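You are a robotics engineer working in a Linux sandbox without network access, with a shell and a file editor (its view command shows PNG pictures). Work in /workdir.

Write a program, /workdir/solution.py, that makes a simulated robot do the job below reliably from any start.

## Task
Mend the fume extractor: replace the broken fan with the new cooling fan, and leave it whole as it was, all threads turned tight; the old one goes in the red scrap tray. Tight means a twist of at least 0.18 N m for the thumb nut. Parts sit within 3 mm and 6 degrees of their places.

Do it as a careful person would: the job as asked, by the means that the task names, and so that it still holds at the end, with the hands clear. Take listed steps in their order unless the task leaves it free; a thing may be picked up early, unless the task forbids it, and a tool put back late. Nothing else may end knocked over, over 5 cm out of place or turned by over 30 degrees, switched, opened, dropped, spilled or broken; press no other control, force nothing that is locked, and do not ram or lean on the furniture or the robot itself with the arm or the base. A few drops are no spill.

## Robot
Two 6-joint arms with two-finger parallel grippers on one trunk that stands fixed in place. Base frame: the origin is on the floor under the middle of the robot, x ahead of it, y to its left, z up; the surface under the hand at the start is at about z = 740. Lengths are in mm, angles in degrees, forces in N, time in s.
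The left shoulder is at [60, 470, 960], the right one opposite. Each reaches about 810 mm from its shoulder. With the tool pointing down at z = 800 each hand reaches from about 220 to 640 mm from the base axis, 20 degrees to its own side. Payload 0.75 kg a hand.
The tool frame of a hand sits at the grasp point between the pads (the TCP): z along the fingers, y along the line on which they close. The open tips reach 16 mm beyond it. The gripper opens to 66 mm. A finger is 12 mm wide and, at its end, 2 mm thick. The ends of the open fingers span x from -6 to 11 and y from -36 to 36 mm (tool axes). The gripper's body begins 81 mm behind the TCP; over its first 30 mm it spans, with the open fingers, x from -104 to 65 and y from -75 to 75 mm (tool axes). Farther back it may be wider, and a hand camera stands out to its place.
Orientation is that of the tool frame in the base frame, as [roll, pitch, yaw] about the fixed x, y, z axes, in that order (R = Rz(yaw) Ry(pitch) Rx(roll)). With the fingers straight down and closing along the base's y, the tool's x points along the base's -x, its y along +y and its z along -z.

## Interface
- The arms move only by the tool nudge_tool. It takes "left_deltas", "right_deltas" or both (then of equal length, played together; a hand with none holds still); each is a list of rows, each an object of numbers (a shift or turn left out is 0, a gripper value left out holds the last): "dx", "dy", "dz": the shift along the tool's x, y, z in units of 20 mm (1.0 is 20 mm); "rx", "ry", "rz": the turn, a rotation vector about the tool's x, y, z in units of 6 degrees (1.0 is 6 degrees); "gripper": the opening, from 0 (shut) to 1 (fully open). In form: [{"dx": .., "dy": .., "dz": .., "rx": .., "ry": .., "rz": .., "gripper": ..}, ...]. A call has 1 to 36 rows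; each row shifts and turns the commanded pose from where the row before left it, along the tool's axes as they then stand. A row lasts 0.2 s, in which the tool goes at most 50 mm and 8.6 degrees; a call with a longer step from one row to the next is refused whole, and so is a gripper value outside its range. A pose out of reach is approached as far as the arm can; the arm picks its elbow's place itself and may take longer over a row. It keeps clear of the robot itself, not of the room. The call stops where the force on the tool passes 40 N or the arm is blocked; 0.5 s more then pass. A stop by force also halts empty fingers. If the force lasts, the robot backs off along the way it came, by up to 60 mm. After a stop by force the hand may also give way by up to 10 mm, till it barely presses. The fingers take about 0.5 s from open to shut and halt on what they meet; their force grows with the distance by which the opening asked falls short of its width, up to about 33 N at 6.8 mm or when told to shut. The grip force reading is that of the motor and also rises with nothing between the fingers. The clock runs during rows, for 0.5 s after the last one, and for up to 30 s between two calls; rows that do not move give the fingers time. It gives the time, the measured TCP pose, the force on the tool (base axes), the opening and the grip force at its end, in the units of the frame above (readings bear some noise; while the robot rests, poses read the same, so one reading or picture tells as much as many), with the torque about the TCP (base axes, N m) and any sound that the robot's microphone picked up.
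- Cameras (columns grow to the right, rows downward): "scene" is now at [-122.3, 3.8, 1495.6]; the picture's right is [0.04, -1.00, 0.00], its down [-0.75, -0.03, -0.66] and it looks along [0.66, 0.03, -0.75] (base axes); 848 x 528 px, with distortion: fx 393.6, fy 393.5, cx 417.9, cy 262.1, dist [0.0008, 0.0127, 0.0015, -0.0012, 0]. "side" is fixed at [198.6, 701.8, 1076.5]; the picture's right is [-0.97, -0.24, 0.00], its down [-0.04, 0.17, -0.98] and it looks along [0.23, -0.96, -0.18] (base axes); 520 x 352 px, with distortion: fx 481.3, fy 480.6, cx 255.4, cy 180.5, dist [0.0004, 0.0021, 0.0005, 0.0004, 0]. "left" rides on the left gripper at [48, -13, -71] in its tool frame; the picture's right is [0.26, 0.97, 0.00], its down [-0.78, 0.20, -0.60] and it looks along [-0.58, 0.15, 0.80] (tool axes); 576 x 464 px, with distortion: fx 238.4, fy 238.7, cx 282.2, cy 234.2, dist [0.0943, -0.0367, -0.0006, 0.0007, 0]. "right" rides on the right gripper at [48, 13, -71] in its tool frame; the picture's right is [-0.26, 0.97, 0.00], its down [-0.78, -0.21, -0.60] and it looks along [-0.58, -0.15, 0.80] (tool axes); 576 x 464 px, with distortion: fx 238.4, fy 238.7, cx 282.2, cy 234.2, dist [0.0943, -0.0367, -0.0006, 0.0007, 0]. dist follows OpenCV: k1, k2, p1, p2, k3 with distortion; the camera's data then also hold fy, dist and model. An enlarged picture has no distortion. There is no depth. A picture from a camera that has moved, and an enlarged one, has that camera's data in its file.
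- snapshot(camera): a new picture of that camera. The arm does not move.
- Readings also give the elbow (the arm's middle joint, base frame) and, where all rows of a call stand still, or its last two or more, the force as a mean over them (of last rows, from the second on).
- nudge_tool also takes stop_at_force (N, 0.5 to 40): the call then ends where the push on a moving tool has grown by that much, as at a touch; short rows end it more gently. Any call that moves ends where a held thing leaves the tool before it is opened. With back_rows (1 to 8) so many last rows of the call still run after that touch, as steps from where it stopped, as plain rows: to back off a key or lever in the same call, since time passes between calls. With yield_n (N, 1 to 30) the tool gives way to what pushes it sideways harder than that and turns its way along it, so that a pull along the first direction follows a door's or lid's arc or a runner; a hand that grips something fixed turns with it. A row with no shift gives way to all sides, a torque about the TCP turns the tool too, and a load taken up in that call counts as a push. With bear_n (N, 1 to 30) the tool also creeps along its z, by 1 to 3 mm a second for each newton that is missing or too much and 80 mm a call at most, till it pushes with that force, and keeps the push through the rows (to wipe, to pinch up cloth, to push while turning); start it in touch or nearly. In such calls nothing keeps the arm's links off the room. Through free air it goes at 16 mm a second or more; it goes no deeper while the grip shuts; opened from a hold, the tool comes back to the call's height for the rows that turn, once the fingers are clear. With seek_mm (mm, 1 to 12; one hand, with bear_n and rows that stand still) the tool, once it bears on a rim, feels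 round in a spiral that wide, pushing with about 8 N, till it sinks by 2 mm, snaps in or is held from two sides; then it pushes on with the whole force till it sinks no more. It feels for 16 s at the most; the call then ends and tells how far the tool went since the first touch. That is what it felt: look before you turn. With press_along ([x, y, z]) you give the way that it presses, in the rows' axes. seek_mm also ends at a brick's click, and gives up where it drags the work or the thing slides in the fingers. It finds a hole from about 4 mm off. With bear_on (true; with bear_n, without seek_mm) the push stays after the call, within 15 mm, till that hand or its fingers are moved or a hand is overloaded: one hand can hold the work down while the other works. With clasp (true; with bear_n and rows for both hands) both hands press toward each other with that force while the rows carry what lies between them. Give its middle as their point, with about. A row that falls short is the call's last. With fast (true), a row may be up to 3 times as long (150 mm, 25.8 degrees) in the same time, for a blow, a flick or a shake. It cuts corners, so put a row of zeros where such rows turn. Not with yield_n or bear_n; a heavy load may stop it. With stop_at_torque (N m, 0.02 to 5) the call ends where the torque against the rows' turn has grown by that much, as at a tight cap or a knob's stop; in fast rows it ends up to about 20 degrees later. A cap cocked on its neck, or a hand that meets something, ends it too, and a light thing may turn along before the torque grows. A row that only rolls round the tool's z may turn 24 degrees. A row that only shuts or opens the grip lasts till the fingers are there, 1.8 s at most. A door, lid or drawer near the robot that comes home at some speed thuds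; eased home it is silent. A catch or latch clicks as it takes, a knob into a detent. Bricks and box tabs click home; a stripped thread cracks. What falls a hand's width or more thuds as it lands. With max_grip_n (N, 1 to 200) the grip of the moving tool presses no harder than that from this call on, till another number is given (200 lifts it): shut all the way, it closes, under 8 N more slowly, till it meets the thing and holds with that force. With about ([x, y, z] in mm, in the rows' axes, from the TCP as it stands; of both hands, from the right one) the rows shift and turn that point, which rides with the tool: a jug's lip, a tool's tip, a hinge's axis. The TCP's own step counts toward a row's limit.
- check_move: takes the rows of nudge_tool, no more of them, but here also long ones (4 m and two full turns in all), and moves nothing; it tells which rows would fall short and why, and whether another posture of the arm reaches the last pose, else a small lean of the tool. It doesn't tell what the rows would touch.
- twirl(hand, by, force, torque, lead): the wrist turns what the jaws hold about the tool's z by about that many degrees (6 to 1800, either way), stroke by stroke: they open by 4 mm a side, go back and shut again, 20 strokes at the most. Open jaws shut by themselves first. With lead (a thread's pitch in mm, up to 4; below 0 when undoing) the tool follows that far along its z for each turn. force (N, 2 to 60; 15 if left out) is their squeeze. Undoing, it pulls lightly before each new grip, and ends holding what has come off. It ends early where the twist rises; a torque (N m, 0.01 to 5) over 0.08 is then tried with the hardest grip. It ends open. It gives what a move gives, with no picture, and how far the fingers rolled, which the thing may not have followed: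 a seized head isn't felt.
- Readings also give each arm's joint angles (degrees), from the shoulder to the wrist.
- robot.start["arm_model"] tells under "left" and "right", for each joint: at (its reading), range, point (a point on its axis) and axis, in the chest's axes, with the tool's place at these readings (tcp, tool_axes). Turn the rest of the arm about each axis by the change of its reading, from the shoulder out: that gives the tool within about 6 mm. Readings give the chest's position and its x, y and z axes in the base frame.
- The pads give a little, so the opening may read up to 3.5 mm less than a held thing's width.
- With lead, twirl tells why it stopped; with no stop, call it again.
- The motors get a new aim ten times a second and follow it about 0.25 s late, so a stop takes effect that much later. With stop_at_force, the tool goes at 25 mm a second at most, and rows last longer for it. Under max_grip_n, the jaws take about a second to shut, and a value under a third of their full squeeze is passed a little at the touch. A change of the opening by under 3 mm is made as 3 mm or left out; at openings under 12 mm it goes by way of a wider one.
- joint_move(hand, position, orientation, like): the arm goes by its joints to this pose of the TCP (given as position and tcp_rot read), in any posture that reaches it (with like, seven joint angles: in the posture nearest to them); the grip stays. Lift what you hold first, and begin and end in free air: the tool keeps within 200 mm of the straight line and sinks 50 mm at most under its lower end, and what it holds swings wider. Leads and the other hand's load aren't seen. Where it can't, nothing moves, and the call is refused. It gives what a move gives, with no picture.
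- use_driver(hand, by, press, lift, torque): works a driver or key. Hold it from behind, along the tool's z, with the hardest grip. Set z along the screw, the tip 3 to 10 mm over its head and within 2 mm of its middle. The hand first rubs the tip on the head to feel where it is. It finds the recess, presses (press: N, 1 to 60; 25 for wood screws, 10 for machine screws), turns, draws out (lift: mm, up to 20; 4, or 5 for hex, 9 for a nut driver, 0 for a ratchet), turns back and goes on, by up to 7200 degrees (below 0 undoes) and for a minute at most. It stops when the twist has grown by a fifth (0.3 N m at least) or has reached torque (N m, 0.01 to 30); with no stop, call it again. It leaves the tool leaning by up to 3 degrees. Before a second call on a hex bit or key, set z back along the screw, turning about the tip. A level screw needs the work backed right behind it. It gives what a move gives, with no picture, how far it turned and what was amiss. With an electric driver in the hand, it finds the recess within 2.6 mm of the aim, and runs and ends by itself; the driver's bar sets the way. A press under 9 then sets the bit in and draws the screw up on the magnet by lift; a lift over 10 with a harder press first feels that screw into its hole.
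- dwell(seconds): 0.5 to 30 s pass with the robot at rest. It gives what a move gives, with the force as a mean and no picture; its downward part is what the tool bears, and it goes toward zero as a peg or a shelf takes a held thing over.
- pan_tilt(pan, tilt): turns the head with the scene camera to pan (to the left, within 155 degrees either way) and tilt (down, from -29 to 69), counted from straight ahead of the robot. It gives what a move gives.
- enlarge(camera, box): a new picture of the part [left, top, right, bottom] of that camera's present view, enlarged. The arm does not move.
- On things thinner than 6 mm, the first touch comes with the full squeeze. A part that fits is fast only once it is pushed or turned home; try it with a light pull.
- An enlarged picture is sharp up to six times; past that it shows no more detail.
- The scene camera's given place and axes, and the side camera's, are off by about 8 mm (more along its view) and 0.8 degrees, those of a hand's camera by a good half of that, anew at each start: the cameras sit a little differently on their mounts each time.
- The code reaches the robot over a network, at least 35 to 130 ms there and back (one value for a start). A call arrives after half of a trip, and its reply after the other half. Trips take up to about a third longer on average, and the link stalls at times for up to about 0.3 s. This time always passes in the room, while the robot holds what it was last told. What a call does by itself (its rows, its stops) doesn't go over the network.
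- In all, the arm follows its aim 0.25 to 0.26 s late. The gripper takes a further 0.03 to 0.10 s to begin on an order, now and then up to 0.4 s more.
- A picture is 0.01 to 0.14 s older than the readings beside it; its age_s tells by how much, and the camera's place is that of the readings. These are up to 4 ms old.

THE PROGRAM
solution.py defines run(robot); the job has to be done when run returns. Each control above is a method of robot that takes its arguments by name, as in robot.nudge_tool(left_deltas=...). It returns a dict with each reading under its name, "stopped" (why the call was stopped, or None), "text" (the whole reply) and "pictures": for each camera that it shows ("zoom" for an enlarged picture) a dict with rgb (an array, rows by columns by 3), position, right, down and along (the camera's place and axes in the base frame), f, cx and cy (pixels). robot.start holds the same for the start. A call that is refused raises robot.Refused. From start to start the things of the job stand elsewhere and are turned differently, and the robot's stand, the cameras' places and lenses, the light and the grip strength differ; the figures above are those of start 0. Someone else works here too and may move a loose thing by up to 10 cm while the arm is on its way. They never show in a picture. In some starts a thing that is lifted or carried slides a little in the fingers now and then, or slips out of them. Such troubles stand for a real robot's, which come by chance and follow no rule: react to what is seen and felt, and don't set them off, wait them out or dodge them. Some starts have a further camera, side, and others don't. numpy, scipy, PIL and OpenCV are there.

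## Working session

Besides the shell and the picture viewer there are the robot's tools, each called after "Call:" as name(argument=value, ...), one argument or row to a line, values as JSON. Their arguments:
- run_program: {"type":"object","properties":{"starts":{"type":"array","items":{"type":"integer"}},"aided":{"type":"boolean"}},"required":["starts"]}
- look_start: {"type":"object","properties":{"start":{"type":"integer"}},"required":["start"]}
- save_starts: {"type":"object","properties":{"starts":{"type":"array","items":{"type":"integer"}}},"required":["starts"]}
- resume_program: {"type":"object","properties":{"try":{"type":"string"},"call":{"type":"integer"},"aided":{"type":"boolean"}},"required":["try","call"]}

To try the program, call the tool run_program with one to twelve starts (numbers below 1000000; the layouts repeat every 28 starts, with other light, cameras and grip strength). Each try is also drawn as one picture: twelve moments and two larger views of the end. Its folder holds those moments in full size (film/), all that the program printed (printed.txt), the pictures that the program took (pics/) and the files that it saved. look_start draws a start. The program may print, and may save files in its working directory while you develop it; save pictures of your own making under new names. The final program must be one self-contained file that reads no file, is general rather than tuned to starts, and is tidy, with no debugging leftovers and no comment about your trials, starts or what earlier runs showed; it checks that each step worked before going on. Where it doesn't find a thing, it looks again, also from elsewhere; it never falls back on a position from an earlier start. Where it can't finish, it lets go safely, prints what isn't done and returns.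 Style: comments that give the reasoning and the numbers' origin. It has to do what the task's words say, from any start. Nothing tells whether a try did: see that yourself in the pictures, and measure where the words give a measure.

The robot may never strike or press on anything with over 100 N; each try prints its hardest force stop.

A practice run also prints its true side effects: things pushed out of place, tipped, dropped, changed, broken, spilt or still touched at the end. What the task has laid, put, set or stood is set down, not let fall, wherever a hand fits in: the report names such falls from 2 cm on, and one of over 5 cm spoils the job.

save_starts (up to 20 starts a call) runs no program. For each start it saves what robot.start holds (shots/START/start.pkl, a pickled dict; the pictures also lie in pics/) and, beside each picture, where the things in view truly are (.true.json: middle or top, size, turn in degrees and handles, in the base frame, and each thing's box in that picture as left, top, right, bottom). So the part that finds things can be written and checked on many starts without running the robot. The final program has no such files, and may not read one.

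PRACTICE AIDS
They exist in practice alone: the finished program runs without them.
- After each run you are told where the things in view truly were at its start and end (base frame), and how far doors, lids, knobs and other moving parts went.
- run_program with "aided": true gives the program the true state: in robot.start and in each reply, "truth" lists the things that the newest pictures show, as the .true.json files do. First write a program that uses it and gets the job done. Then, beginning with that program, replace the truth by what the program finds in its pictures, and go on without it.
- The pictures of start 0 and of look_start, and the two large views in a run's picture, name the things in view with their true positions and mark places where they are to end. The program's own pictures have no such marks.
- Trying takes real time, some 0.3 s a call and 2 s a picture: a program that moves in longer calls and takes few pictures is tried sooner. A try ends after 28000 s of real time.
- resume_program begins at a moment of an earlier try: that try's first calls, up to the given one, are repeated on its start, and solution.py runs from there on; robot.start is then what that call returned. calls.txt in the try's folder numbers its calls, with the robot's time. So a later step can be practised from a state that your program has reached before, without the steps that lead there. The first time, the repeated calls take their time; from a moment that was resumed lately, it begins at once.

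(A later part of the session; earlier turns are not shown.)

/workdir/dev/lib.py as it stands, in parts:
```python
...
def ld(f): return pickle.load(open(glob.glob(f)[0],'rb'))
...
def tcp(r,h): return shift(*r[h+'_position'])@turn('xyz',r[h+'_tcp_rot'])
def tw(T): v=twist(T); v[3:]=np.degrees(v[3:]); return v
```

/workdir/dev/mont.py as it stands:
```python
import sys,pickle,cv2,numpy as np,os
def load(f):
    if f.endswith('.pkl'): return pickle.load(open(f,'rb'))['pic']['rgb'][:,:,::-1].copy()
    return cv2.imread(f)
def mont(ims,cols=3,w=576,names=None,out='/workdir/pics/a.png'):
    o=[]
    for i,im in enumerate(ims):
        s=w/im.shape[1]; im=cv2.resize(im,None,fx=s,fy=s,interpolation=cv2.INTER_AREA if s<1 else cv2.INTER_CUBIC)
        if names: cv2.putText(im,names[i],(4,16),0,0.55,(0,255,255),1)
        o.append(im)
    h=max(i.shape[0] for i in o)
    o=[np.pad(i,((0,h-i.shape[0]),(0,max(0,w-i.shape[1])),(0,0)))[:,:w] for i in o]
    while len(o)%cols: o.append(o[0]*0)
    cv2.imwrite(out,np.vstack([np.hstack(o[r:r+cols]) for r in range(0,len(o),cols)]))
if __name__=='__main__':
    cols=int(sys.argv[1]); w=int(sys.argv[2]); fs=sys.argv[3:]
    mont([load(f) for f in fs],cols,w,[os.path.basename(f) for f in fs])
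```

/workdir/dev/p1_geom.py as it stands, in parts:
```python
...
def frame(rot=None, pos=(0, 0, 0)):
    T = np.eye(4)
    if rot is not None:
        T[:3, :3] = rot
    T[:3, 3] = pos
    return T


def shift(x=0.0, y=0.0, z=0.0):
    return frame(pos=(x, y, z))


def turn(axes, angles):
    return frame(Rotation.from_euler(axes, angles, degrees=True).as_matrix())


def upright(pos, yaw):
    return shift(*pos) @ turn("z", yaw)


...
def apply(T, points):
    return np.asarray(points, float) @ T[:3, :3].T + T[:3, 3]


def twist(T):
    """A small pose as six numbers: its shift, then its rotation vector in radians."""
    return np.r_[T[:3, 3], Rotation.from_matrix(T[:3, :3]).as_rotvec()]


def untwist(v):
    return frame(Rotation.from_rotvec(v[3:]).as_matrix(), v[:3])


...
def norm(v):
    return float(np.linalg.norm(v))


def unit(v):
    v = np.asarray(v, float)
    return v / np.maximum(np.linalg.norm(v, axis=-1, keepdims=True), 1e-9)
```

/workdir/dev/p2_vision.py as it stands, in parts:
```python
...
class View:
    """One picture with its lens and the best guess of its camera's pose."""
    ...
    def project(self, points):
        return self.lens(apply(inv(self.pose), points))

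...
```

View /workdir/pics/a.png

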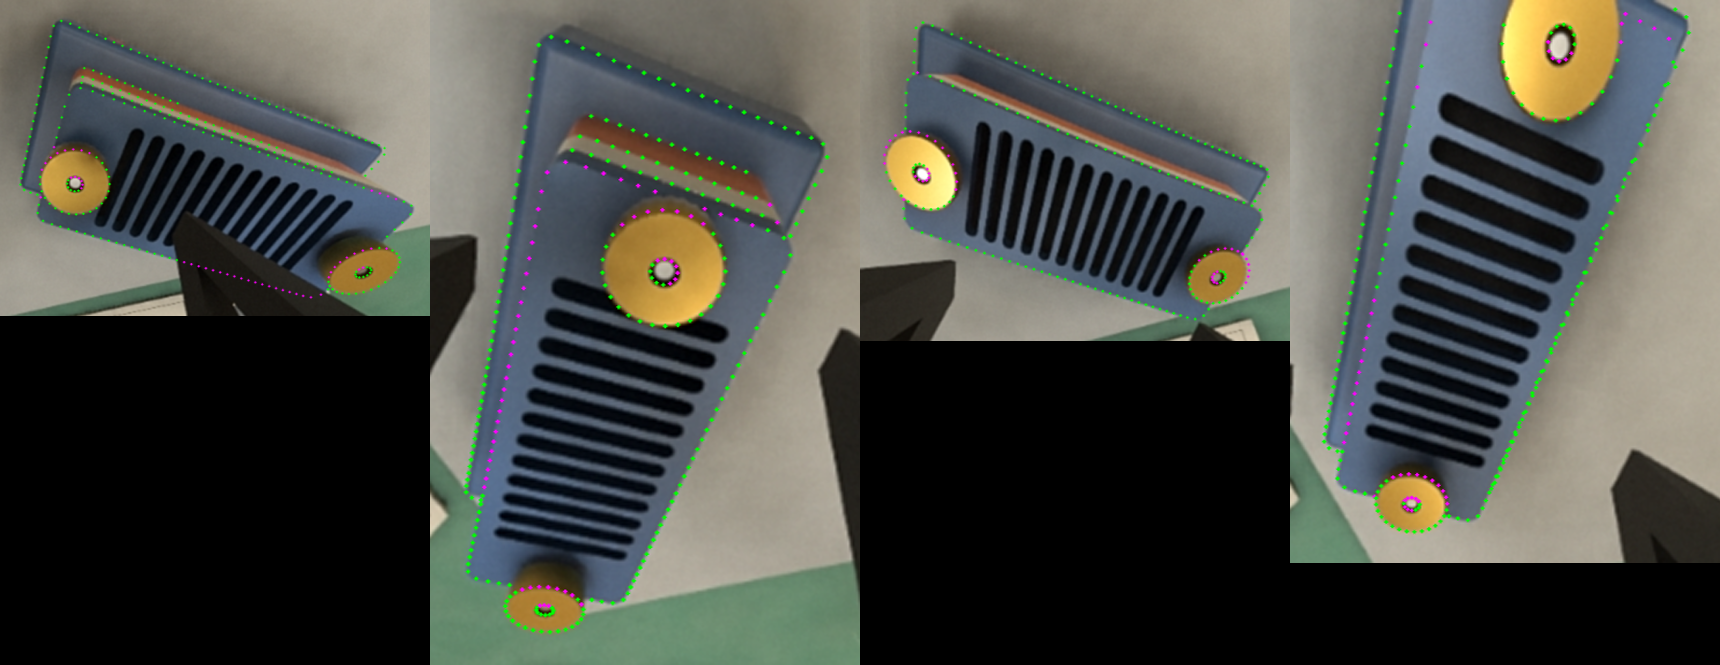

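View /workdir/pics/b.png

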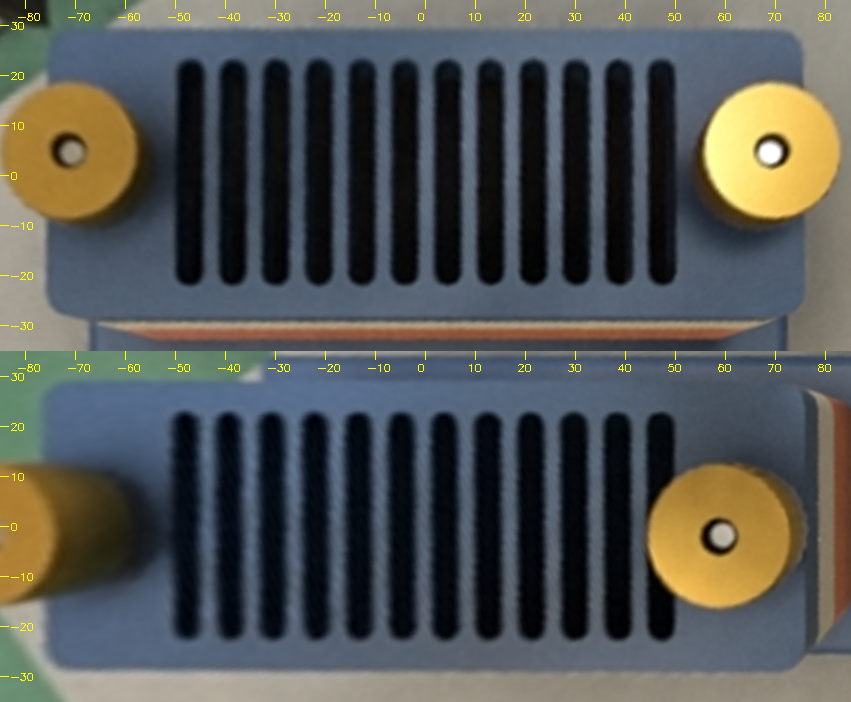

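```bash
cd /workdir; cat > dev/p3_kin.py <<'EOF'


# ----------------------------------------------------------------------------------------------
# Arm kinematics
# ----------------------------------------------------------------------------------------------


class Chain:
    """Forward and inverse kinematics of one arm, from robot.start["arm_model"]."""

    def __init__(self, model, chest):
        self.used = [k for k, (low, high) in enumerate(model["range"]) if high > low]
        self.home = np.array(model["at"], float)[self.used]
        self.range = np.array(model["range"], float)[self.used]
        self.points = apply(chest, np.array(model["point"], float)[self.used])
        self.axes = unit(np.array(model["axis"], float)[self.used] @ chest[:3, :3].T)
        axes = Rotation.from_matrix(np.array(model["tool_axes"], float).T).as_matrix()
        self.tool = chest @ frame(axes, model["tcp"])

    def joints(self, q):
        """The tool's pose, and each joint's point and axis."""
        turns = Rotation.from_rotvec(self.axes * np.radians(q - self.home)[:, None]).as_matrix()
        T, points, axes = np.eye(4), [], []
        for rot, point, axis in zip(turns, self.points, self.axes):
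            points.append(apply(T, point))
            axes.append(T[:3, :3] @ axis)
            T = T @ frame(rot, point - rot @ point)
        return T @ self.tool, np.array(points), np.array(axes)

    def pose(self, q):
        return self.joints(q)[0]

    def solve(self, goal, q):
        """Joint angles near q that give this pose, or None where there are none."""
        q = np.array(q, float)
        for _ in range(60):
            T, points, axes = self.joints(q)
            miss = np.r_[goal[:3, 3] - T[:3, 3], 200 * twist(goal @ inv(T))[3:]]
            if norm(miss) < 0.01:
                return q
            J = np.vstack([np.cross(axes, T[:3, 3] - points).T, 200 * axes.T])
            step = np.degrees(np.linalg.solve(J.T @ J + np.eye(6), J.T @ miss))
            q += step * min(1.0, 20 / max(np.abs(step).max(), 1e-9))
            q = np.clip(q, self.range[:, 0], self.range[:, 1])
        return None
EOF
cat > dev/t2.py <<'EOF'
exec(open('/workdir/dev/lib.py').read())
st=pickle.load(open('shots/0/start.pkl','rb'))
for h in ('left','right'):
    C=Chain(st['arm_model'][h],shift(0,0,960))
    print(h,'zero pose',C.joints(np.array([0,0,90,0,90,0.])))
    for f in sorted(glob.glob('runs/005_start0/0*pkl')):
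        d=ld(f)
        if d['cam']!=h: continue
        r=d['r']; q=np.array(r[h+'_joint angles'])[C.used]
        T=tcp(r,h); v=View(d['pic'])
        print(f[-12:],tw(inv(C.pose(q))@T),C.solve(T,q)-q,tw(inv(T)@v.pose))
EOF
python3 dev/t2.py
```

```text
left zero pose (array([[  -1.  ,   -0.  ,    0.  ,  419.67],
       [  -0.  ,    1.  ,   -0.  ,  470.  ],
       [  -0.  ,   -0.  ,   -1.  , 1060.31],
       [   0.  ,    0.  ,    0.  ,    1.  ]]), array([[  60.  ,  470.  ,  912.  ],
       [  60.  ,  470.  ,  960.  ],
       [ 119.53,  469.98, 1259.96],
       [ 319.6 ,  470.  , 1259.97],
       [ 419.57,  470.  , 1260.03],
       [ 419.53,  469.98, 1155.32]]), array([[ 0.,  0., -1.],
       [-0.,  1.,  0.],
       [-0.,  1.,  0.],
       [-1., -0., -0.],
       [-0.,  1., -0.],
       [ 0.,  0.,  1.]]))
1_fing10.pkl [ 0.2   0.48  0.35 -0.04  0.04  0.  ] [-0.03 -0.02  0.1   0.01 -0.03 -0.03] [ 47.68 -13.91 -71.18 -31.29 -23.96  72.47]
02_fing6.pkl [-0.2   0.06 -0.11  0.05 -0.02 -0.04] [-0.03 -0.02  0.01  0.02 -0.04  0.  ] [ 47.83 -13.83 -71.32 -31.27 -23.99  72.48]
03_fing3.pkl [ 0.19 -0.31 -0.31  0.09 -0.09  0.1 ] [ 0.05 -0.08  0.06 -0.01 -0.1  -0.05] [ 47.8  -13.84 -71.3  -31.27 -23.96  72.53]
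04_fing0.pkl [ 0.06 -0.2   0.09  0.04 -0.02  0.1 ] [ 0.02  0.    0.02  0.01 -0.06 -0.08] [ 47.95 -13.79 -71.28 -31.28 -23.97  72.53]
05_fingz.pkl [ 0.06 -0.2   0.09  0.04 -0.02  0.1 ] [ 0.02  0.    0.02  0.01 -0.06 -0.08] [ 47.95 -13.79 -71.28 -31.28 -23.98  72.53]
t0/006_a.pkl [-0.14  0.35  0.02 -0.08  0.    0.01] [-0.02  0.1  -0.21 -0.05  0.16 -0.04] [ 47.7  -13.87 -71.47 -31.24 -24.03  72.5 ]
007_n-37.pkl [-0.09  0.08  0.05  0.06  0.05 -0.05] [-0.03  0.12 -0.22  0.07  0.14  0.02] [ 47.54 -13.51 -71.35 -31.28 -23.96  72.56]
008_n-80.pkl [0.41 0.52 0.67 0.01 0.07 0.05] [-0.06  0.07  0.   -0.03 -0.   -0.11] [ 47.13 -12.82 -71.36 -31.14 -23.86  72.52]
0/009_n0.pkl [ 0.06  0.07 -0.01 -0.01  0.    0.05] [ 0.   -0.04  0.08 -0.   -0.03 -0.05] [ 47.72 -13.84 -71.28 -31.35 -24.01  72.53]
/010_n53.pkl [-0.07 -0.01  0.39 -0.02  0.02  0.06] [-0.02  0.01  0.05  0.02 -0.05 -0.07] [ 48.56 -13.5  -70.86 -31.27 -24.11  72.46]
011_n100.pkl [-0.15 -0.37  0.51 -0.01 -0.08 -0.05] [-0.03  0.16 -0.22 -0.03  0.13  0.02] [ 48.86 -12.63 -71.51 -31.12 -24.13  72.45]
/012_c53.pkl [ 0.27  0.29 -0.09  0.    0.04  0.05] [ 0.02 -0.16  0.29  0.04 -0.14 -0.03] [ 48.56 -13.5  -71.2  -31.25 -24.08  72.53]
013_c-37.pkl [-0.22  0.13 -0.17  0.04 -0.05 -0.03] [-0.03  0.03 -0.1   0.04  0.01  0.01] [ 47.88 -13.46 -71.71 -31.25 -23.92  72.59]
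t0/014_d.pkl [ 0.07  0.46 -0.27 -0.02 -0.07 -0.04] [-0.04 -0.14  0.22 -0.02 -0.14  0.01] [ 47.1  -13.67 -71.34 -31.22 -23.89  72.56]
right zero pose (array([[  -1.  ,    0.  ,    0.  ,  419.56],
       [   0.  ,    1.  ,   -0.  , -470.05],
       [  -0.  ,   -0.  ,   -1.  , 1060.27],
       [   0.  ,    0.  ,    0.  ,    1.  ]]), array([[  60.  , -470.  ,  911.9 ],
       [  60.  , -470.  ,  960.  ],
       [ 119.58, -470.04, 1259.99],
       [ 319.54, -469.97, 1259.96],
       [ 419.52, -470.01, 1259.99],
       [ 419.55, -470.05, 1155.18]]), array([[ 0.,  0.,  1.],
       [-0.,  1.,  0.],
       [-0.,  1.,  0.],
       [ 1., -0., -0.],
       [-0.,  1., -0.],
       [-0., -0., -1.]]))
t0/016_f.pkl [-0.44  0.16 -0.14 -0.02  0.    0.05] [-0.05  0.03 -0.09  0.01  0.04 -0.01] [ 48.5   12.65 -70.84 -25.81 -33.33 100.89]
0/017_fz.pkl [-0.44  0.16 -0.14 -0.02  0.    0.05] [-0.05  0.03 -0.09  0.01  0.04 -0.01] [ 48.5   12.65 -70.84 -25.81 -33.33 100.89]
8_fing10.pkl [-0.3   0.26 -0.07 -0.04 -0.01  0.01] [-0.01  0.04 -0.07  0.03  0.   -0.01] [ 48.42  12.94 -70.88 -25.77 -33.36 100.84]
19_fing6.pkl [-0.07 -0.08  0.19  0.1   0.02 -0.05] [ 0.02  0.06 -0.05 -0.08  0.06  0.  ] [ 48.58  12.87 -70.92 -25.82 -33.31 100.9 ]
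20_fing3.pkl [ 0.02  0.03  0.09 -0.04 -0.1  -0.05] [ 0.01 -0.05  0.1  -0.02 -0.15 -0.03] [ 47.93  13.12 -70.94 -25.72 -33.34 100.88]
21_fing0.pkl [-0.03  0.12 -0.01  0.   -0.1  -0.05] [ 0.04 -0.03  0.04 -0.06 -0.09  0.02] [ 47.95  13.04 -71.13 -25.77 -33.3  100.92]
```

```bash
cd /workdir; cat > dev/build.sh <<'EOF'
#!/bin/bash
# usage: build.sh experiment.py  -> solution.py = library parts + experiment
cd /workdir
(echo "import pickle, json"; echo "from scipy.spatial import ConvexHull"; cat dev/p[0-9]_*.py; echo; cat "$@") > solution.py
python3 -c "import ast;ast.parse(open('/workdir/solution.py').read())"
EOF
chmod +x dev/build.sh
cat > dev/e1.py <<'EOF'
np.set_printoptions(precision=2, suppress=True, linewidth=200)
def tcp(r,h): return shift(*r[h+'_position'])@turn('xyz',r[h+'_tcp_rot'])
def dn(p,yaw): return upright(p,yaw)@turn('y',180)
H=('left','right')
def run(robot):
    r=robot.start
    C={h:Chain(r['arm_model'][h],shift(0,0,960)) for h in H}
    cmd={h:C[h].tool.copy() for h in H}
    qc={h:C[h].home.copy() for h in H}
    log=[]
    def send(Q,tag):
        kw={}
        for h in H:
            rows=[]
            for q in Q[h]:
                T=C[h].pose(q); v=twist(inv(cmd[h])@T); cmd[h]=T
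                rows.append(dict(zip(('dx','dy','dz','rx','ry','rz'),map(float,np.r_[v[:3]/20,np.degrees(v[3:])/6]))))
            qc[h]=q; kw[h+'_deltas']=rows
        r=robot.nudge_tool(**kw); rec(r,tag); return r
    def rec(r,tag):
        log.append(dict(tag=tag,t=r['time_s'],qc={h:qc[h].copy() for h in H},r={k:v for k,v in r.items() if k not in('pictures','truth')}))
    def go(G,tag,n=12):
        return send({h:np.linspace(qc[h],C[h].solve(G[h],qc[h]),n+1)[1:] for h in H},tag)
    for G in (dict(left=dn((400,150,920),0),right=dn((330,-230,880),0)), dict(left=dn((450,50,930),40),right=dn((420,-130,880),-30))):
        go(G,'go')
        for s in (0.5,0.5,1,2,5): rec(robot.dwell(seconds=s),'dwell')
        for sg in [1]*12+[-1]*24+[1]*12:
            send({h:[qc[h]+sg*0.15] for h in H},'step')
        for big in (3,-3,-3,3):
            send({h:np.linspace(qc[h],qc[h]+big,5)[1:] for h in H},'big')
            for s in (0.5,1,3): rec(robot.dwell(seconds=s),'dwell')
        for amp in (1.5,1.0,0.6):
            for rep in (1,2):
                send({h:np.linspace(qc[h],qc[h]+(2 if rep==1 else -2),5)[1:] for h in H},'big')
                a=np.repeat(np.linspace(amp,0,9)*(-1.)**np.arange(9),rep)
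                send({h:[qc[h]+x for x in a] for h in H},'dither%.1f_%d'%(amp,rep))
    pickle.dump(log,open('log.pkl','wb'))
EOF
dev/build.sh dev/e1.py
```

```text
(no output)
```

Call:
run_program(
  starts=[0,4],
)

```text
start 0: the program crashed; ended at 86 s after 72 calls; force stops 0; side effects: none; picture: runs/006_start0/film.png
truly, at the start (base frame, mm): fume extractor base middle [479.0, 77.0, 797.0], turned -127.0 degrees; cooling fan middle [346.0, -87.0, 758.0], turned 75.0 degrees; fan shroud middle [479.0, 77.0, 800.0], turned -127.0 degrees; carbon filter middle [479.0, 77.0, 818.0], turned -127.0 degrees; intake grille middle [479.0, 77.0, 830.0], turned -127.0 degrees; thumb nut middle [519.0, 129.0, 842.0], turned -127.0 degrees; thumb nut middle [440.0, 26.0, 842.0], turned -127.0 degrees; red scrap tray top [501.0, -282.0, 752.0], turned -91.0 degrees; red scrap tray middle [501.0, -282.0, 763.0], turned -91.0 degrees; grey parts board middle [445.0, -37.0, 744.0], turned -91.0 degrees; fume extractor leaflet middle [715.0, -40.0, 873.0], turned -90.0 degrees
truly, at the end (base frame, mm): fume extractor base middle [479.0, 77.0, 797.0], turned -127.0 degrees; cooling fan middle [346.0, -87.0, 758.0], turned 75.0 degrees; fan shroud middle [479.0, 77.0, 800.0], turned -127.0 degrees; carbon filter middle [479.0, 77.0, 818.0], turned -127.0 degrees; intake grille middle [479.0, 77.0, 830.0], turned -127.0 degrees; thumb nut middle [519.0, 129.0, 842.0], turned -127.0 degrees; thumb nut middle [440.0, 26.0, 842.0], turned -127.0 degrees; red scrap tray top [501.0, -282.0, 752.0], turned -91.0 degrees; red scrap tray middle [501.0, -282.0, 763.0], turned -91.0 degrees; grey parts board middle [445.0, -37.0, 744.0], turned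 -91.0 degrees; fume extractor leaflet middle [715.0, -40.0, 873.0], turned -90.0 degrees; orange cloth middle [654.0, 427.0, 766.0], its own corners [[540.0, 469.0, 741.0], [680.0, 443.0, 741.0], [796.0, 349.0, 741.0], [598.0, 468.0, 800.0]], 19% lying open
Traceback (most recent call last):
  File "solution.py", line 426, in run
    send({h:[qc[h]+x for x in a] for h in H},'dither%.1f_%d'%(amp,rep))
    ~~~~^^^^^^^^^^^^^^^^^^^^^^^^^^^^^^^^^^^^^^^^^^^^^^^^^^^^^^^^^^^^^^^
  File "solution.py", line 409, in send
    r=robot.nudge_tool(**kw); rec(r,tag); return r
Refused: row 2 steps farther than a row can; nothing moved

start 4: the program crashed; ended at 88 s after 72 calls; force stops 0; side effects: none; picture: runs/006_start4/film.png
truly, at the start (base frame, mm): fume extractor base middle [387.0, -53.0, 797.0], turned -92.0 degrees; cooling fan middle [288.0, -14.0, 758.0], turned 161.0 degrees; fan shroud middle [387.0, -53.0, 800.0], turned -92.0 degrees; carbon filter middle [387.0, -53.0, 818.0], turned -92.0 degrees; intake grille middle [387.0, -53.0, 830.0], turned -92.0 degrees; thumb nut middle [389.0, 12.0, 842.0], turned -92.0 degrees; thumb nut middle [385.0, -118.0, 842.0], turned -92.0 degrees; red scrap tray top [352.0, -285.0, 752.0], turned -13.0 degrees; red scrap tray middle [352.0, -285.0, 763.0], turned -13.0 degrees; grey parts board middle [391.0, -81.0, 744.0], turned -88.0 degrees; fume extractor leaflet middle [665.0, -40.0, 873.0], turned -90.0 degrees
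truly, at the end (base frame, mm): fume extractor base middle [387.0, -53.0, 797.0], turned -92.0 degrees; cooling fan middle [288.0, -14.0, 758.0], turned 161.0 degrees; fan shroud middle [387.0, -53.0, 800.0], turned -92.0 degrees; carbon filter middle [387.0, -53.0, 818.0], turned -92.0 degrees; intake grille middle [387.0, -53.0, 830.0], turned -92.0 degrees; thumb nut middle [389.0, 12.0, 842.0], turned -92.0 degrees; thumb nut middle [385.0, -118.0, 842.0], turned -92.0 degrees; red scrap tray top [352.0, -285.0, 752.0], turned -13.0 degrees; red scrap tray middle [352.0, -285.0, 763.0], turned -13.0 degrees; grey parts board middle [391.0, -81.0, 744.0], turned -88.0 degrees; fume extractor leaflet middle [665.0, -40.0, 873.0], turned -90.0 degrees; orange cloth middle [604.0, 427.0, 766.0], its own corners [[490.0, 469.0, 741.0], [630.0, 443.0, 741.0], [746.0, 349.0, 741.0], [548.0, 468.0, 800.0]], 19% lying open
Traceback (most recent call last):
  File "solution.py", line 426, in run
    send({h:[qc[h]+x for x in a] for h in H},'dither%.1f_%d'%(amp,rep))
    ~~~~^^^^^^^^^^^^^^^^^^^^^^^^^^^^^^^^^^^^^^^^^^^^^^^^^^^^^^^^^^^^^^^
  File "solution.py", line 409, in send
    r=robot.nudge_tool(**kw); rec(r,tag); return r
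Refused: row 2 steps farther than a row can; nothing moved
```

```bash
cd /workdir; sed -i 's/for amp in (1.5,1.0,0.6)/for amp in (1.1,0.8,0.5)/' dev/e1.py; dev/build.sh dev/e1.py
```

```text
(no output)
```

Call:
run_program(
  starts=[0,4],
  aided=true,
)

```text
start 0: the program ran to its end; ended at 227 s after 164 calls; force stops 0; side effects: none; picture: runs/007_start0/film.png
truly, at the start (base frame, mm): fume extractor base middle [479.0, 77.0, 797.0], turned -127.0 degrees; cooling fan middle [346.0, -87.0, 758.0], turned 75.0 degrees; fan shroud middle [479.0, 77.0, 800.0], turned -127.0 degrees; carbon filter middle [479.0, 77.0, 818.0], turned -127.0 degrees; intake grille middle [479.0, 77.0, 830.0], turned -127.0 degrees; thumb nut middle [519.0, 129.0, 842.0], turned -127.0 degrees; thumb nut middle [440.0, 26.0, 842.0], turned -127.0 degrees; red scrap tray top [501.0, -282.0, 752.0], turned -91.0 degrees; red scrap tray middle [501.0, -282.0, 763.0], turned -91.0 degrees; grey parts board middle [445.0, -37.0, 744.0], turned -91.0 degrees; fume extractor leaflet middle [715.0, -40.0, 873.0], turned -90.0 degrees
truly, at the end (base frame, mm): fume extractor base middle [479.0, 77.0, 797.0], turned -127.0 degrees; cooling fan middle [346.0, -87.0, 758.0], turned 75.0 degrees; fan shroud middle [479.0, 77.0, 800.0], turned -127.0 degrees; carbon filter middle [479.0, 77.0, 818.0], turned -127.0 degrees; intake grille middle [479.0, 77.0, 830.0], turned -127.0 degrees; thumb nut middle [519.0, 129.0, 842.0], turned -127.0 degrees; thumb nut middle [440.0, 26.0, 842.0], turned -127.0 degrees; red scrap tray top [501.0, -282.0, 752.0], turned -91.0 degrees; grey parts board middle [445.0, -37.0, 744.0], turned -91.0 degrees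; red scrap tray middle [501.0, -282.0, 763.0], turned -91.0 degrees; fume extractor leaflet middle [715.0, -40.0, 873.0], turned -90.0 degrees

start 4: the program ran to its end; ended at 231 s after 164 calls; force stops 0; side effects: none; picture: runs/007_start4/film.png
truly, at the start (base frame, mm): fume extractor base middle [387.0, -53.0, 797.0], turned -92.0 degrees; cooling fan middle [288.0, -14.0, 758.0], turned 161.0 degrees; fan shroud middle [387.0, -53.0, 800.0], turned -92.0 degrees; carbon filter middle [387.0, -53.0, 818.0], turned -92.0 degrees; intake grille middle [387.0, -53.0, 830.0], turned -92.0 degrees; thumb nut middle [389.0, 12.0, 842.0], turned -92.0 degrees; thumb nut middle [385.0, -118.0, 842.0], turned -92.0 degrees; red scrap tray top [352.0, -285.0, 752.0], turned -13.0 degrees; red scrap tray middle [352.0, -285.0, 763.0], turned -13.0 degrees; grey parts board middle [391.0, -81.0, 744.0], turned -88.0 degrees; fume extractor leaflet middle [665.0, -40.0, 873.0], turned -90.0 degrees
truly, at the end (base frame, mm): fume extractor base middle [387.0, -53.0, 797.0], turned -92.0 degrees; cooling fan middle [288.0, -14.0, 758.0], turned 161.0 degrees; fan shroud middle [387.0, -53.0, 800.0], turned -92.0 degrees; carbon filter middle [387.0, -53.0, 818.0], turned -92.0 degrees; intake grille middle [387.0, -53.0, 830.0], turned -92.0 degrees; thumb nut middle [389.0, 12.0, 842.0], turned -92.0 degrees; thumb nut middle [385.0, -118.0, 842.0], turned -92.0 degrees; red scrap tray top [352.0, -285.0, 752.0], turned -13.0 degrees; grey parts board middle [391.0, -81.0, 744.0], turned -88.0 degrees; red scrap tray middle [352.0, -285.0, 763.0], turned -13.0 degrees; fume extractor leaflet middle [665.0, -40.0, 873.0], turned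 -90.0 degrees; orange cloth middle [604.0, 427.0, 766.0], its own corners [[490.0, 469.0, 741.0], [630.0, 443.0, 741.0], [746.0, 349.0, 741.0], [548.0, 468.0, 800.0]], 19% lying open; keypad leaflet middle [879.0, 180.0, 873.0], turned -90.0 degrees
```

```bash
cd /workdir; cat > dev/t3.py <<'EOF'
exec(open('/workdir/dev/lib.py').read())
for s in (0,4):
  st=pickle.load(open(f'shots/{s}/start.pkl','rb'))
  L=pickle.load(open(sorted(glob.glob(f'runs/*_start{s}/log.pkl'))[-1],'rb'))
  for h in ('left','right'):
    C=Chain(st['arm_model'][h],shift(0,0,960))
    print(s,h)
    for i,e in enumerate(L):
        r=e['r']; q0=np.array(r[h+'_joint angles'])[C.used]
        q=C.solve(tcp(r,h),q0)
        full=(s==0 and h=='left' and i<len(L)//2)
        if (full and (e['tag']!='step' or i%2==0)) or (e['tag'] in('big',) and L[i+1]['tag']=='dwell' and i%8<4):
            print(e['tag'],e['t'],e['qc'][h]-q, tcp(r,h)[:3,3]-C.pose(e['qc'][h])[:3,3],r[h+'_wrist_force'])
EOF
python3 dev/t3.py
```

```text
0 left
go 3.2 [-0.08  0.    0.99 -0.3  -0.72  0.1 ] [ 0.6 -2.9  5. ] [0.7, -0.4, 1.8]
dwell 4.3 [-0.12  0.08  0.64 -0.23 -0.38 -0.05] [ 0.2 -2.6  3.9] [0.6, -1.1, 1.9]
dwell 5.4 [-0.08  0.04  0.68 -0.3  -0.44  0.  ] [ 0.2 -2.5  3.7] [0.9, -0.7, 2.1]
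dwell 7.0 [-0.11  0.    0.67 -0.23 -0.47 -0.05] [ 0.1 -2.4  3.4] [0.6, -1.5, 1.3]
dwell 9.6 [-0.07 -0.05  0.63 -0.23 -0.38 -0.  ] [ 0.4 -2.2  2.8] [0.0, 0.5, 1.0]
dwell 15.1 [-0.06 -0.11  0.61 -0.22 -0.44  0.  ] [ 0.2 -1.9  2.2] [-0.3, -0.1, 1.3]
step 15.9 [ 0.09  0.11  0.39 -0.15 -0.06  0.17] [ 1.49 -1.1   2.87] [1.2, -1.4, 0.9]
step 17.5 [ 0.23  0.34  0.35 -0.28  0.22  0.34] [ 2.68 -1.24  4.46] [1.0, -0.4, 1.3]
step 19.4 [ 0.08  0.63 -0.06  0.03  0.4   0.2 ] [ 1.7  -0.54  4.69] [0.1, 0.4, 1.4]
step 21.0 [ 0.08  0.43  0.17  0.05 -0.01  0.2 ] [ 1.44 -0.3   4.26] [-2.3, 1.4, 1.1]
step 22.8 [0.02 0.43 0.28 0.11 0.15 0.13] [ 2.1  -1.31  4.68] [-0.7, 1.1, 1.6]
step 24.4 [ 0.19  0.43  0.5   0.02 -0.08  0.14] [ 3.07 -0.89  5.73] [-0.2, 0.5, 1.0]
step 25.9 [-0.06  0.28  0.07 -0.01 -0.05 -0.17] [-0.03 -0.69  2.53] [0.0, 0.3, 2.1]
step 27.6 [-0.08 -0.03 -0.22 -0.36 -0.15 -0.09] [-2.5  -0.11 -1.22] [-3.3, 2.9, -0.8]
step 29.4 [-0.09 -0.33 -0.43 -0.41 -0.05 -0.09] [-3.46  0.4  -4.64] [-0.9, 0.3, -1.5]
step 30.9 [-0.09 -0.63  0.06 -0.32 -0.37 -0.13] [-2.4  -0.24 -4.71] [-1.2, 0.7, -1.4]
step 32.6 [-0.04 -0.91 -0.03 -0.32  0.09  0.01] [-1.42 -0.54 -7.54] [1.3, -3.3, -1.9]
step 34.2 [-0.13 -1.1  -0.3  -0.32 -0.08  0.02] [ -3.41   0.3  -10.33] [1.7, -1.0, -2.5]
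step 35.8 [-0.16 -1.18 -0.07 -0.34 -0.12  0.1 ] [-2.88 -0.62 -9.98] [2.5, -2.0, -2.3]
step 37.4 [-0.11 -1.15  0.06 -0.45 -0.25 -0.01] [-2.63 -0.79 -9.18] [-0.5, -0.3, -2.9]
step 39.1 [-0.24 -1.14 -0.2  -0.19 -0.18 -0.1 ] [ -3.44  -0.33 -10.44] [1.9, -1.6, -2.9]
step 40.9 [-0.03 -0.93 -0.35 -0.5   0.07  0.32] [-2.73 -0.12 -9.56] [4.1, -4.0, -1.2]
step 42.4 [-0.2  -0.94 -0.25 -0.27  0.1   0.11] [-2.69 -1.07 -9.13] [3.0, -2.7, -0.2]
step 44.0 [-0.07 -1.04 -0.33 -0.4  -0.1   0.11] [ -3.02   0.12 -10.56] [2.2, -3.1, -1.6]
step 45.6 [ 0.09 -0.77 -0.39 -0.3   0.26  0.25] [-1.12  0.62 -8.46] [-0.8, 1.5, -1.9]
step 47.2 [ 0.36 -0.51  0.12 -0.19  0.02  0.38] [ 1.91  1.53 -3.63] [2.9, -0.8, -0.1]
step 48.8 [ 0.12 -0.16  0.18 -0.12  0.06  0.1 ] [ 1.17 -0.22 -0.36] [0.2, -0.2, -0.7]
step 50.4 [0.05 0.16 0.19 0.   0.12 0.07] [ 1.36 -0.63  2.36] [1.2, -1.0, 2.0]
step 52.0 [ 0.22  0.45 -0.16 -0.02  0.43  0.21] [1.87 0.61 2.92] [1.8, -0.3, 2.4]
step 53.8 [ 0.17  0.36 -0.13 -0.11  0.24  0.06] [1.02 0.48 2.32] [-2.4, 1.3, -0.5]
big 56.0 [0.06 0.56 0.07 0.06 0.4  0.14] [ 2.21 -1.31  4.36] [0.2, -0.5, 0.5]
dwell 57.1 [ 0.09  0.52 -0.15 -0.03  0.44  0.12] [ 1.41 -0.61  3.16] [0.5, 0.3, 1.7]
dwell 58.7 [ 0.08  0.54 -0.23 -0.03  0.51  0.11] [ 1.21 -0.51  2.86] [0.4, -0.3, 1.3]
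dwell 62.3 [ 0.05  0.52 -0.33 -0.04  0.49  0.1 ] [ 0.61 -0.21  2.26] [0.4, -0.2, 0.7]
big 63.7 [-0.01 -0.93 -0.71 -0.61 -0.15  0.19] [ -5.    1.8 -11. ] [1.2, -0.8, -2.8]
dwell 64.8 [-0.01 -0.9  -0.61 -0.39 -0.2   0.12] [ -4.2   2.1 -10.3] [0.3, -1.2, -2.4]
dwell 66.3 [ 0.   -0.85 -0.61 -0.39 -0.11  0.13] [-3.9  1.9 -9.9] [1.7, -1.0, -2.6]
dwell 69.9 [ 0.01 -0.82 -0.39 -0.4  -0.21  0.14] [-3.3  1.4 -8.6] [1.6, 0.2, -2.3]
big 71.3 [-0.19 -0.97 -0.31 -0.32 -0.48 -0.15] [ -4.03  -0.02 -10.36] [1.4, -1.1, -1.9]
dwell 72.4 [-0.19 -0.96 -0.19 -0.33 -0.47 -0.14] [-3.63 -0.42 -9.56] [0.5, -1.1, -2.3]
dwell 74.0 [-0.17 -0.89 -0.22 -0.35 -0.37 -0.11] [-3.43 -0.52 -9.06] [2.1, -1.5, -2.6]
dwell 77.6 [-0.11 -0.84 -0.04 -0.37 -0.45 -0.03] [-2.73 -0.52 -7.76] [2.9, -1.7, -1.0]
big 79.0 [ 0.04  0.71 -0.29  0.26  0.57 -0.03] [1.6 0.2 4.4] [1.3, 0.5, 1.9]
dwell 80.0 [ 0.06  0.7  -0.44  0.05  0.52 -0.05] [0.5 0.4 3.5] [0.0, -0.3, 1.7]
dwell 81.6 [ 0.08  0.67 -0.46 -0.02  0.49 -0.01] [0.3 0.5 3.2] [0.9, -0.6, 2.2]
dwell 85.2 [ 0.04  0.62 -0.56 -0.02  0.5  -0.06] [-0.3  0.6  2.3] [0.0, -0.5, 1.6]
big 86.6 [0.14 0.54 0.2  0.16 0.19 0.  ] [ 2.82 -0.48  5.03] [-0.8, 1.4, 1.8]
dither1.1_1 89.0 [ 0.1  -0.03  0.04 -0.12 -0.08  0.3 ] [0.22 0.32 0.03] [0.6, -0.6, 0.5]
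big 90.4 [-0.14 -1.05 -0.41 -0.17 -0.18  0.03] [ -3.7   1.2 -10.5] [2.2, -1.5, -3.1]
dither1.1_2 94.6 [ 0.08 -0.09 -0.45 -0.21  0.18  0.14] [-1.3  1.1 -3. ] [-2.7, 3.1, -1.9]
big 96.0 [ 0.28  0.65 -0.02  0.1   0.37  0.15] [3.12 0.42 4.83] [0.9, 0.4, 1.2]
dither0.8_1 98.4 [ 0.13  0.17 -0.1  -0.13  0.02  0.22] [0.22 0.62 0.83] [2.1, -0.6, 0.6]
big 99.8 [-0.09 -1.08 -0.44 -0.39 -0.33 -0.16] [ -4.5   1.4 -10.9] [0.5, -2.1, -2.6]
dither0.8_2 104.0 [ 0.14 -0.62 -0.01 -0.2  -0.01  0.1 ] [-0.1  0.7 -5.1] [3.7, -3.7, -0.1]
big 105.4 [ 0.23  0.73  0.07 -0.01  0.19  0.53] [ 2.52 -0.08  5.93] [0.2, -0.5, 1.9]
dither0.5_1 107.8 [ 0.02  0.27 -0.21 -0.19  0.09  0.33] [-0.68  0.02  1.13] [0.8, -0.7, 0.8]
big 109.2 [ 0.01 -1.04 -0.42 -0.33 -0.18 -0.18] [ -3.3   1.7 -10.5] [1.3, -1.2, -2.5]
dither0.5_2 113.3 [ 0.22 -0.59 -0.08 -0.35  0.02  0.13] [-0.1  1.  -5.2] [4.5, -3.1, 0.0]
big 168.9 [ 0.16 -0.64  1.69  0.3  -0.76  0.16] [ 3.41 -0.    2.18] [-6.7, 7.9, -1.3]
big 184.7 [ 0.09 -1.51  0.88 -0.42 -0.68  0.09] [ -0.39  -0.38 -11.07] [0.0, 0.4, -1.9]
0 right
big 63.7 [-0.1  -0.65 -0.56 -0.09  0.08 -0.14] [-3.8 -2.2 -6.5] [0.5, 0.1, -2.9]
big 79.0 [ 0.25  0.62  0.13 -0.11  0.67  0.31] [3.8 1.7 4.5] [0.5, 0.5, 1.0]
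big 168.9 [0.19 0.17 0.69 0.06 0.21 0.21] [4.68 2.42 4.13] [0.1, 0.9, 1.5]
big 184.7 [-0.1  -1.5  -0.17 -0.07 -0.36  0.01] [ -3.12  -1.25 -14.82] [2.9, 1.8, -2.9]
4 left
big 64.2 [ 0.07 -1.19 -0.15 -0.53 -0.37  0.25] [ -3.    1.2 -10.4] [0.2, -0.9, -2.5]
big 79.7 [ 0.02  0.38  0.61 -0.03 -0.   -0.07] [ 2.4 -2.2  6.2] [0.1, -0.2, 1.8]
big 172.3 [ 0.08  0.07  0.97  0.09 -0.24  0.07] [ 2.42 -1.2   5.38] [1.1, -2.3, 1.7]
big 188.1 [-0.06 -2.57  3.42 -0.48 -2.   -0.31] [-0.6  -2.58 -8.47] [-3.9, 3.9, -2.6]
4 right
big 64.2 [-0.31 -0.78 -0.31  0.18 -0.39 -0.4 ] [-4.3 -1.9 -6.2] [0.4, 1.1, -2.1]
big 79.7 [ 0.32  0.72  0.27 -0.1   0.27  0.49] [3.9 1.1 5.8] [0.0, 0.3, 1.7]
big 172.3 [ 0.67  0.76  1.28  0.3   0.54 -0.29] [12.08  3.11 11.42] [6.9, 4.0, 9.4]
big 188.1 [-0.12 -1.56 -0.09 -0.06 -0.07 -0.1 ] [ -2.22  -0.24 -14.82] [4.9, 4.4, -1.2]
```

```bash
cd /workdir; cat > dev/xutil.py <<'EOF'
np.set_printoptions(precision=2, suppress=True, linewidth=200)
def tcp(r,h): return shift(*r[h+'_position'])@turn('xyz',r[h+'_tcp_rot'])
def dn(p,yaw): return upright(p,yaw)@turn('y',180)
def tw(T): v=twist(T); v[3:]=np.degrees(v[3:]); return v
H=('left','right')
def things(r, name): return [t for t in r['truth'] if t['name'] == name and 'centre' in t]
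class X:
    def __init__(s,robot):
        s.robot=robot; s.r=robot.start; s.n=0
        s.cmd={h:tcp(s.r,h) for h in H}
    def call(s,name,**kw):
        r=getattr(s.robot,name)(**kw)
        if 'left_position' in r: s.r=r
        return r
    def rows(s,h,Ts,grip=None):
        rows=[]
        for T in Ts:
            v=twist(inv(s.cmd[h])@T); s.cmd[h]=T
            rows.append(dict(zip(('dx','dy','dz','rx','ry','rz'),map(float,np.r_[v[:3]/20,np.degrees(v[3:])/6]))))
            if grip is not None: rows[-1]['gripper']=grip
        return rows
    def path(s,h,G,step=30,ang=7):
        A=s.cmd[h]; rv=twist(inv(A)@G)[3:]
        n=max(1,int(np.ceil(max(norm(G[:3,3]-A[:3,3])/step,np.degrees(norm(rv))/ang))))
        return [frame((A@untwist(np.r_[0,0,0,rv*k/n]))[:3,:3],A[:3,3]+(G[:3,3]-A[:3,3])*k/n) for k in range(1,n+1)]
    def go(s,h,G,grip=None,step=30,**kw):
        rows=s.rows(h,s.path(h,G,step),grip)+([] if kw else [{}])
        for k in range(0,len(rows),36):
            r=s.call('nudge_tool',**{h+'_deltas':rows[k:k+36]},**kw)
            if r['stopped']: print('stopped',r['stopped']); s.cmd[h]=tcp(r,h); break
        return r
    def grip(s,h,g,**kw): return s.call('nudge_tool',**{h+'_deltas':[dict(gripper=g),{}]},**kw)
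    def say(s, h, tag=''):
        r = s.r
        print(tag, r['time_s'], r[h+'_position'], r[h+'_tcp_rot'], 'F', r.get(h+'_mean force', r[h+'_wrist_force']), 'T', r[h+'_torque'], 'gap', r[h+'_finger_gap'], r[h+'_finger_force'], r['stopped'], [l for l in r['text'].split('\n') if not l.startswith(('left', 'right', 'chest', 'head', 'time'))])
    def snap(s, cam, tag, box=None):
        r = s.robot.snapshot(camera=cam) if box is None else s.robot.enlarge(camera=cam, box=[int(b) for b in box])
        pic = r['pictures'][cam if box is None else 'zoom']
        s.n+=1
        s.truth=r.get('truth')
        pickle.dump(dict(tag=tag, cam=cam, pic=pic, r={k: v for k, v in s.r.items() if k not in ('pictures',)}, truth=r.get('truth')), open('%03d_%s.pkl' % (s.n, tag), 'wb'))
        return pic
EOF
cat > dev/e2.py <<'EOF'
def run(robot):
    A=X(robot)
    b=things(robot.start,'fume extractor base')[0]; E=upright(b['centre'][:2]+[748],b['yaw'])
    A.go('right',dn((330,-400,1000),0)); A.go('left',dn((330,330,1000),0))
    A.snap('scene','sc')
    v=View(robot.snapshot(camera='scene')['pictures']['scene']); c=v.project(E[:3,3]+[0,0,50])
    A.snap('scene','scz',[c[0]-70,c[1]-44,c[0]+70,c[1]+44])
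    for h,sg in (('left',1),('right',-1)):
        p=E[:3,3]+[0,0,0]
        A.go(h,dn((p[0]-10,p[1]+10*sg,930),0))
        for yaw in (-120,-60,0,60,120):
            A.go(h,dn((p[0]-10,p[1]+10*sg,915),yaw+30*sg))
            A.call('dwell',seconds=1)
            A.snap(h,h+'_roll',[115,0,461,280])
        A.go(h,dn((p[0]-10,p[1]+10*sg,930),0))
        A.go(h,dn((400,160,900) if h=='left' else (420,-200,900),0))
        A.go(h,dn((400,160,800) if h=='left' else (450,-180,800),0))
        for g in (1,0.7,0.4,0.0):
            A.grip(h,g); A.say(h); A.snap(h,h+'_fing',[150,120,430,300])
        A.snap(h,h+'_fingfull')
        A.grip(h,1)
        v=View(robot.snapshot(camera='scene')['pictures']['scene'])
        for yaw in (0,-90*sg):
            P=A.cmd[h][:3,3].copy(); P[2]=900
            A.go(h,dn(P,yaw)@turn('y',0)); c=v.project(P+[0,0,50])
            A.snap('scene',h+'_side',[c[0]-80,c[1]-50,c[0]+80,c[1]+50])
        A.go(h,dn((330,330*sg,1000),0))
EOF
dev/build.sh dev/xutil.py dev/e2.py
```

```text
(no output)
```

Call:
run_program(
  starts=[20],
  aided=true,
)

```text
start 20: the program ran to its end; ended at 102 s after 75 calls; force stops 0; side effects: none; picture: runs/008_start20/film.png
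truly, at the start (base frame, mm): fume extractor base middle [405.0, 4.0, 797.0], turned -105.0 degrees; cooling fan middle [332.0, -156.0, 758.0], turned 112.0 degrees; fan shroud middle [405.0, 4.0, 800.0], turned -105.0 degrees; carbon filter middle [405.0, 4.0, 818.0], turned -105.0 degrees; intake grille middle [405.0, 4.0, 830.0], turned -105.0 degrees; thumb nut middle [421.0, 67.0, 842.0], turned -105.0 degrees; thumb nut middle [389.0, -59.0, 842.0], turned -105.0 degrees; red scrap tray top [393.0, -320.0, 752.0], turned 175.0 degrees; grey parts board middle [439.0, -53.0, 744.0], turned -88.0 degrees; red scrap tray middle [393.0, -320.0, 763.0], turned 175.0 degrees; fume extractor leaflet middle [715.0, -40.0, 873.0], turned -90.0 degrees
truly, at the end (base frame, mm): fume extractor base middle [405.0, 4.0, 797.0], turned -105.0 degrees; cooling fan middle [332.0, -156.0, 758.0], turned 112.0 degrees; fan shroud middle [405.0, 4.0, 800.0], turned -105.0 degrees; carbon filter middle [405.0, 4.0, 818.0], turned -105.0 degrees; intake grille middle [405.0, 4.0, 830.0], turned -105.0 degrees; thumb nut middle [421.0, 67.0, 842.0], turned -105.0 degrees; thumb nut middle [389.0, -59.0, 842.0], turned -105.0 degrees; red scrap tray top [393.0, -320.0, 752.0], turned 175.0 degrees; red scrap tray middle [393.0, -320.0, 763.0], turned 175.0 degrees; orange cloth middle [654.0, 427.0, 766.0], its own corners [[540.0, 469.0, 741.0], [680.0, 443.0, 741.0], [796.0, 349.0, 741.0], [598.0, 468.0, 800.0]], 19% lying open; grey parts board middle [439.0, -53.0, 744.0], turned -88.0 degrees; fume extractor leaflet middle [715.0, -40.0, 873.0], turned -90.0 degrees
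 39.0 [472.2, 141.0, 805.9] [-179.5, 0.4, 152.2] F [1.06, -0.57, 2.02] T [0.11, 0.08, -0.06] gap 66.0 0.1 None []
 40.2 [472.3, 140.9, 805.5] [-179.5, 0.4, 152.0] F [0.19, -0.16, 1.96] T [0.09, 0.06, -0.02] gap 46.0 0.0 None []
 41.5 [472.3, 140.9, 805.2] [-179.5, 0.4, 152.0] F [-0.21, -0.04, 2.05] T [0.09, 0.09, 0.02] gap 26.0 0.1 None []
 42.7 [472.1, 141.0, 805.1] [-179.5, 0.4, 152.0] F [0.08, 0.28, 1.77] T [0.09, 0.09, -0.03] gap 0.0 25.2 None []
 87.4 [527.0, -135.1, 804.4] [179.7, -0.6, -151.3] F [-6.25, -4.86, 1.58] T [-0.12, 0.11, -0.01] gap 66.0 0.0 None []
 88.7 [527.9, -134.1, 804.0] [179.6, -0.3, -151.3] F [-4.33, -2.97, 1.16] T [-0.11, 0.1, -0.01] gap 46.0 0.0 None []
 89.9 [528.1, -133.5, 802.3] [179.4, -0.1, -151.3] F [2.15, 1.72, 1.1] T [-0.14, 0.09, 0.02] gap 26.0 0.0 None []
 91.2 [528.1, -133.8, 802.2] [179.5, -0.1, -151.3] F [-2.14, -1.51, 0.31] T [0.11, -0.07, 0.01] gap 0.0 25.3 None []
```

```bash
cd /workdir; d=$(ls -d runs/* | tail -1); ls $d; python3 dev/mont.py 3 576 $d/*left_fing.pkl $d/*_side.pkl $d/*right_roll.pkl 2>&1; python3 dev/mont.py 3 576 $(ls $d/*left_fing.pkl | sed -n '1p;3p;4p') $(ls $d/*_side.pkl | sed -n '1p;2p') $(ls $d/*right_roll.pkl | sed -n '2p')
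```

```text
001_sc.pkl
002_scz.pkl
003_left_roll.pkl
004_left_roll.pkl
005_left_roll.pkl
006_left_roll.pkl
007_left_roll.pkl
008_left_fing.pkl
009_left_fing.pkl
010_left_fing.pkl
011_left_fing.pkl
012_left_fingfull.pkl
013_left_side.pkl
014_left_side.pkl
015_right_roll.pkl
016_right_roll.pkl
017_right_roll.pkl
018_right_roll.pkl
019_right_roll.pkl
020_right_fing.pkl
021_right_fing.pkl
022_right_fing.pkl
023_right_fing.pkl
024_right_fingfull.pkl
025_right_side.pkl
026_right_side.pkl
calls.txt
film
film.png
pics
printed.txt
solution.py
```

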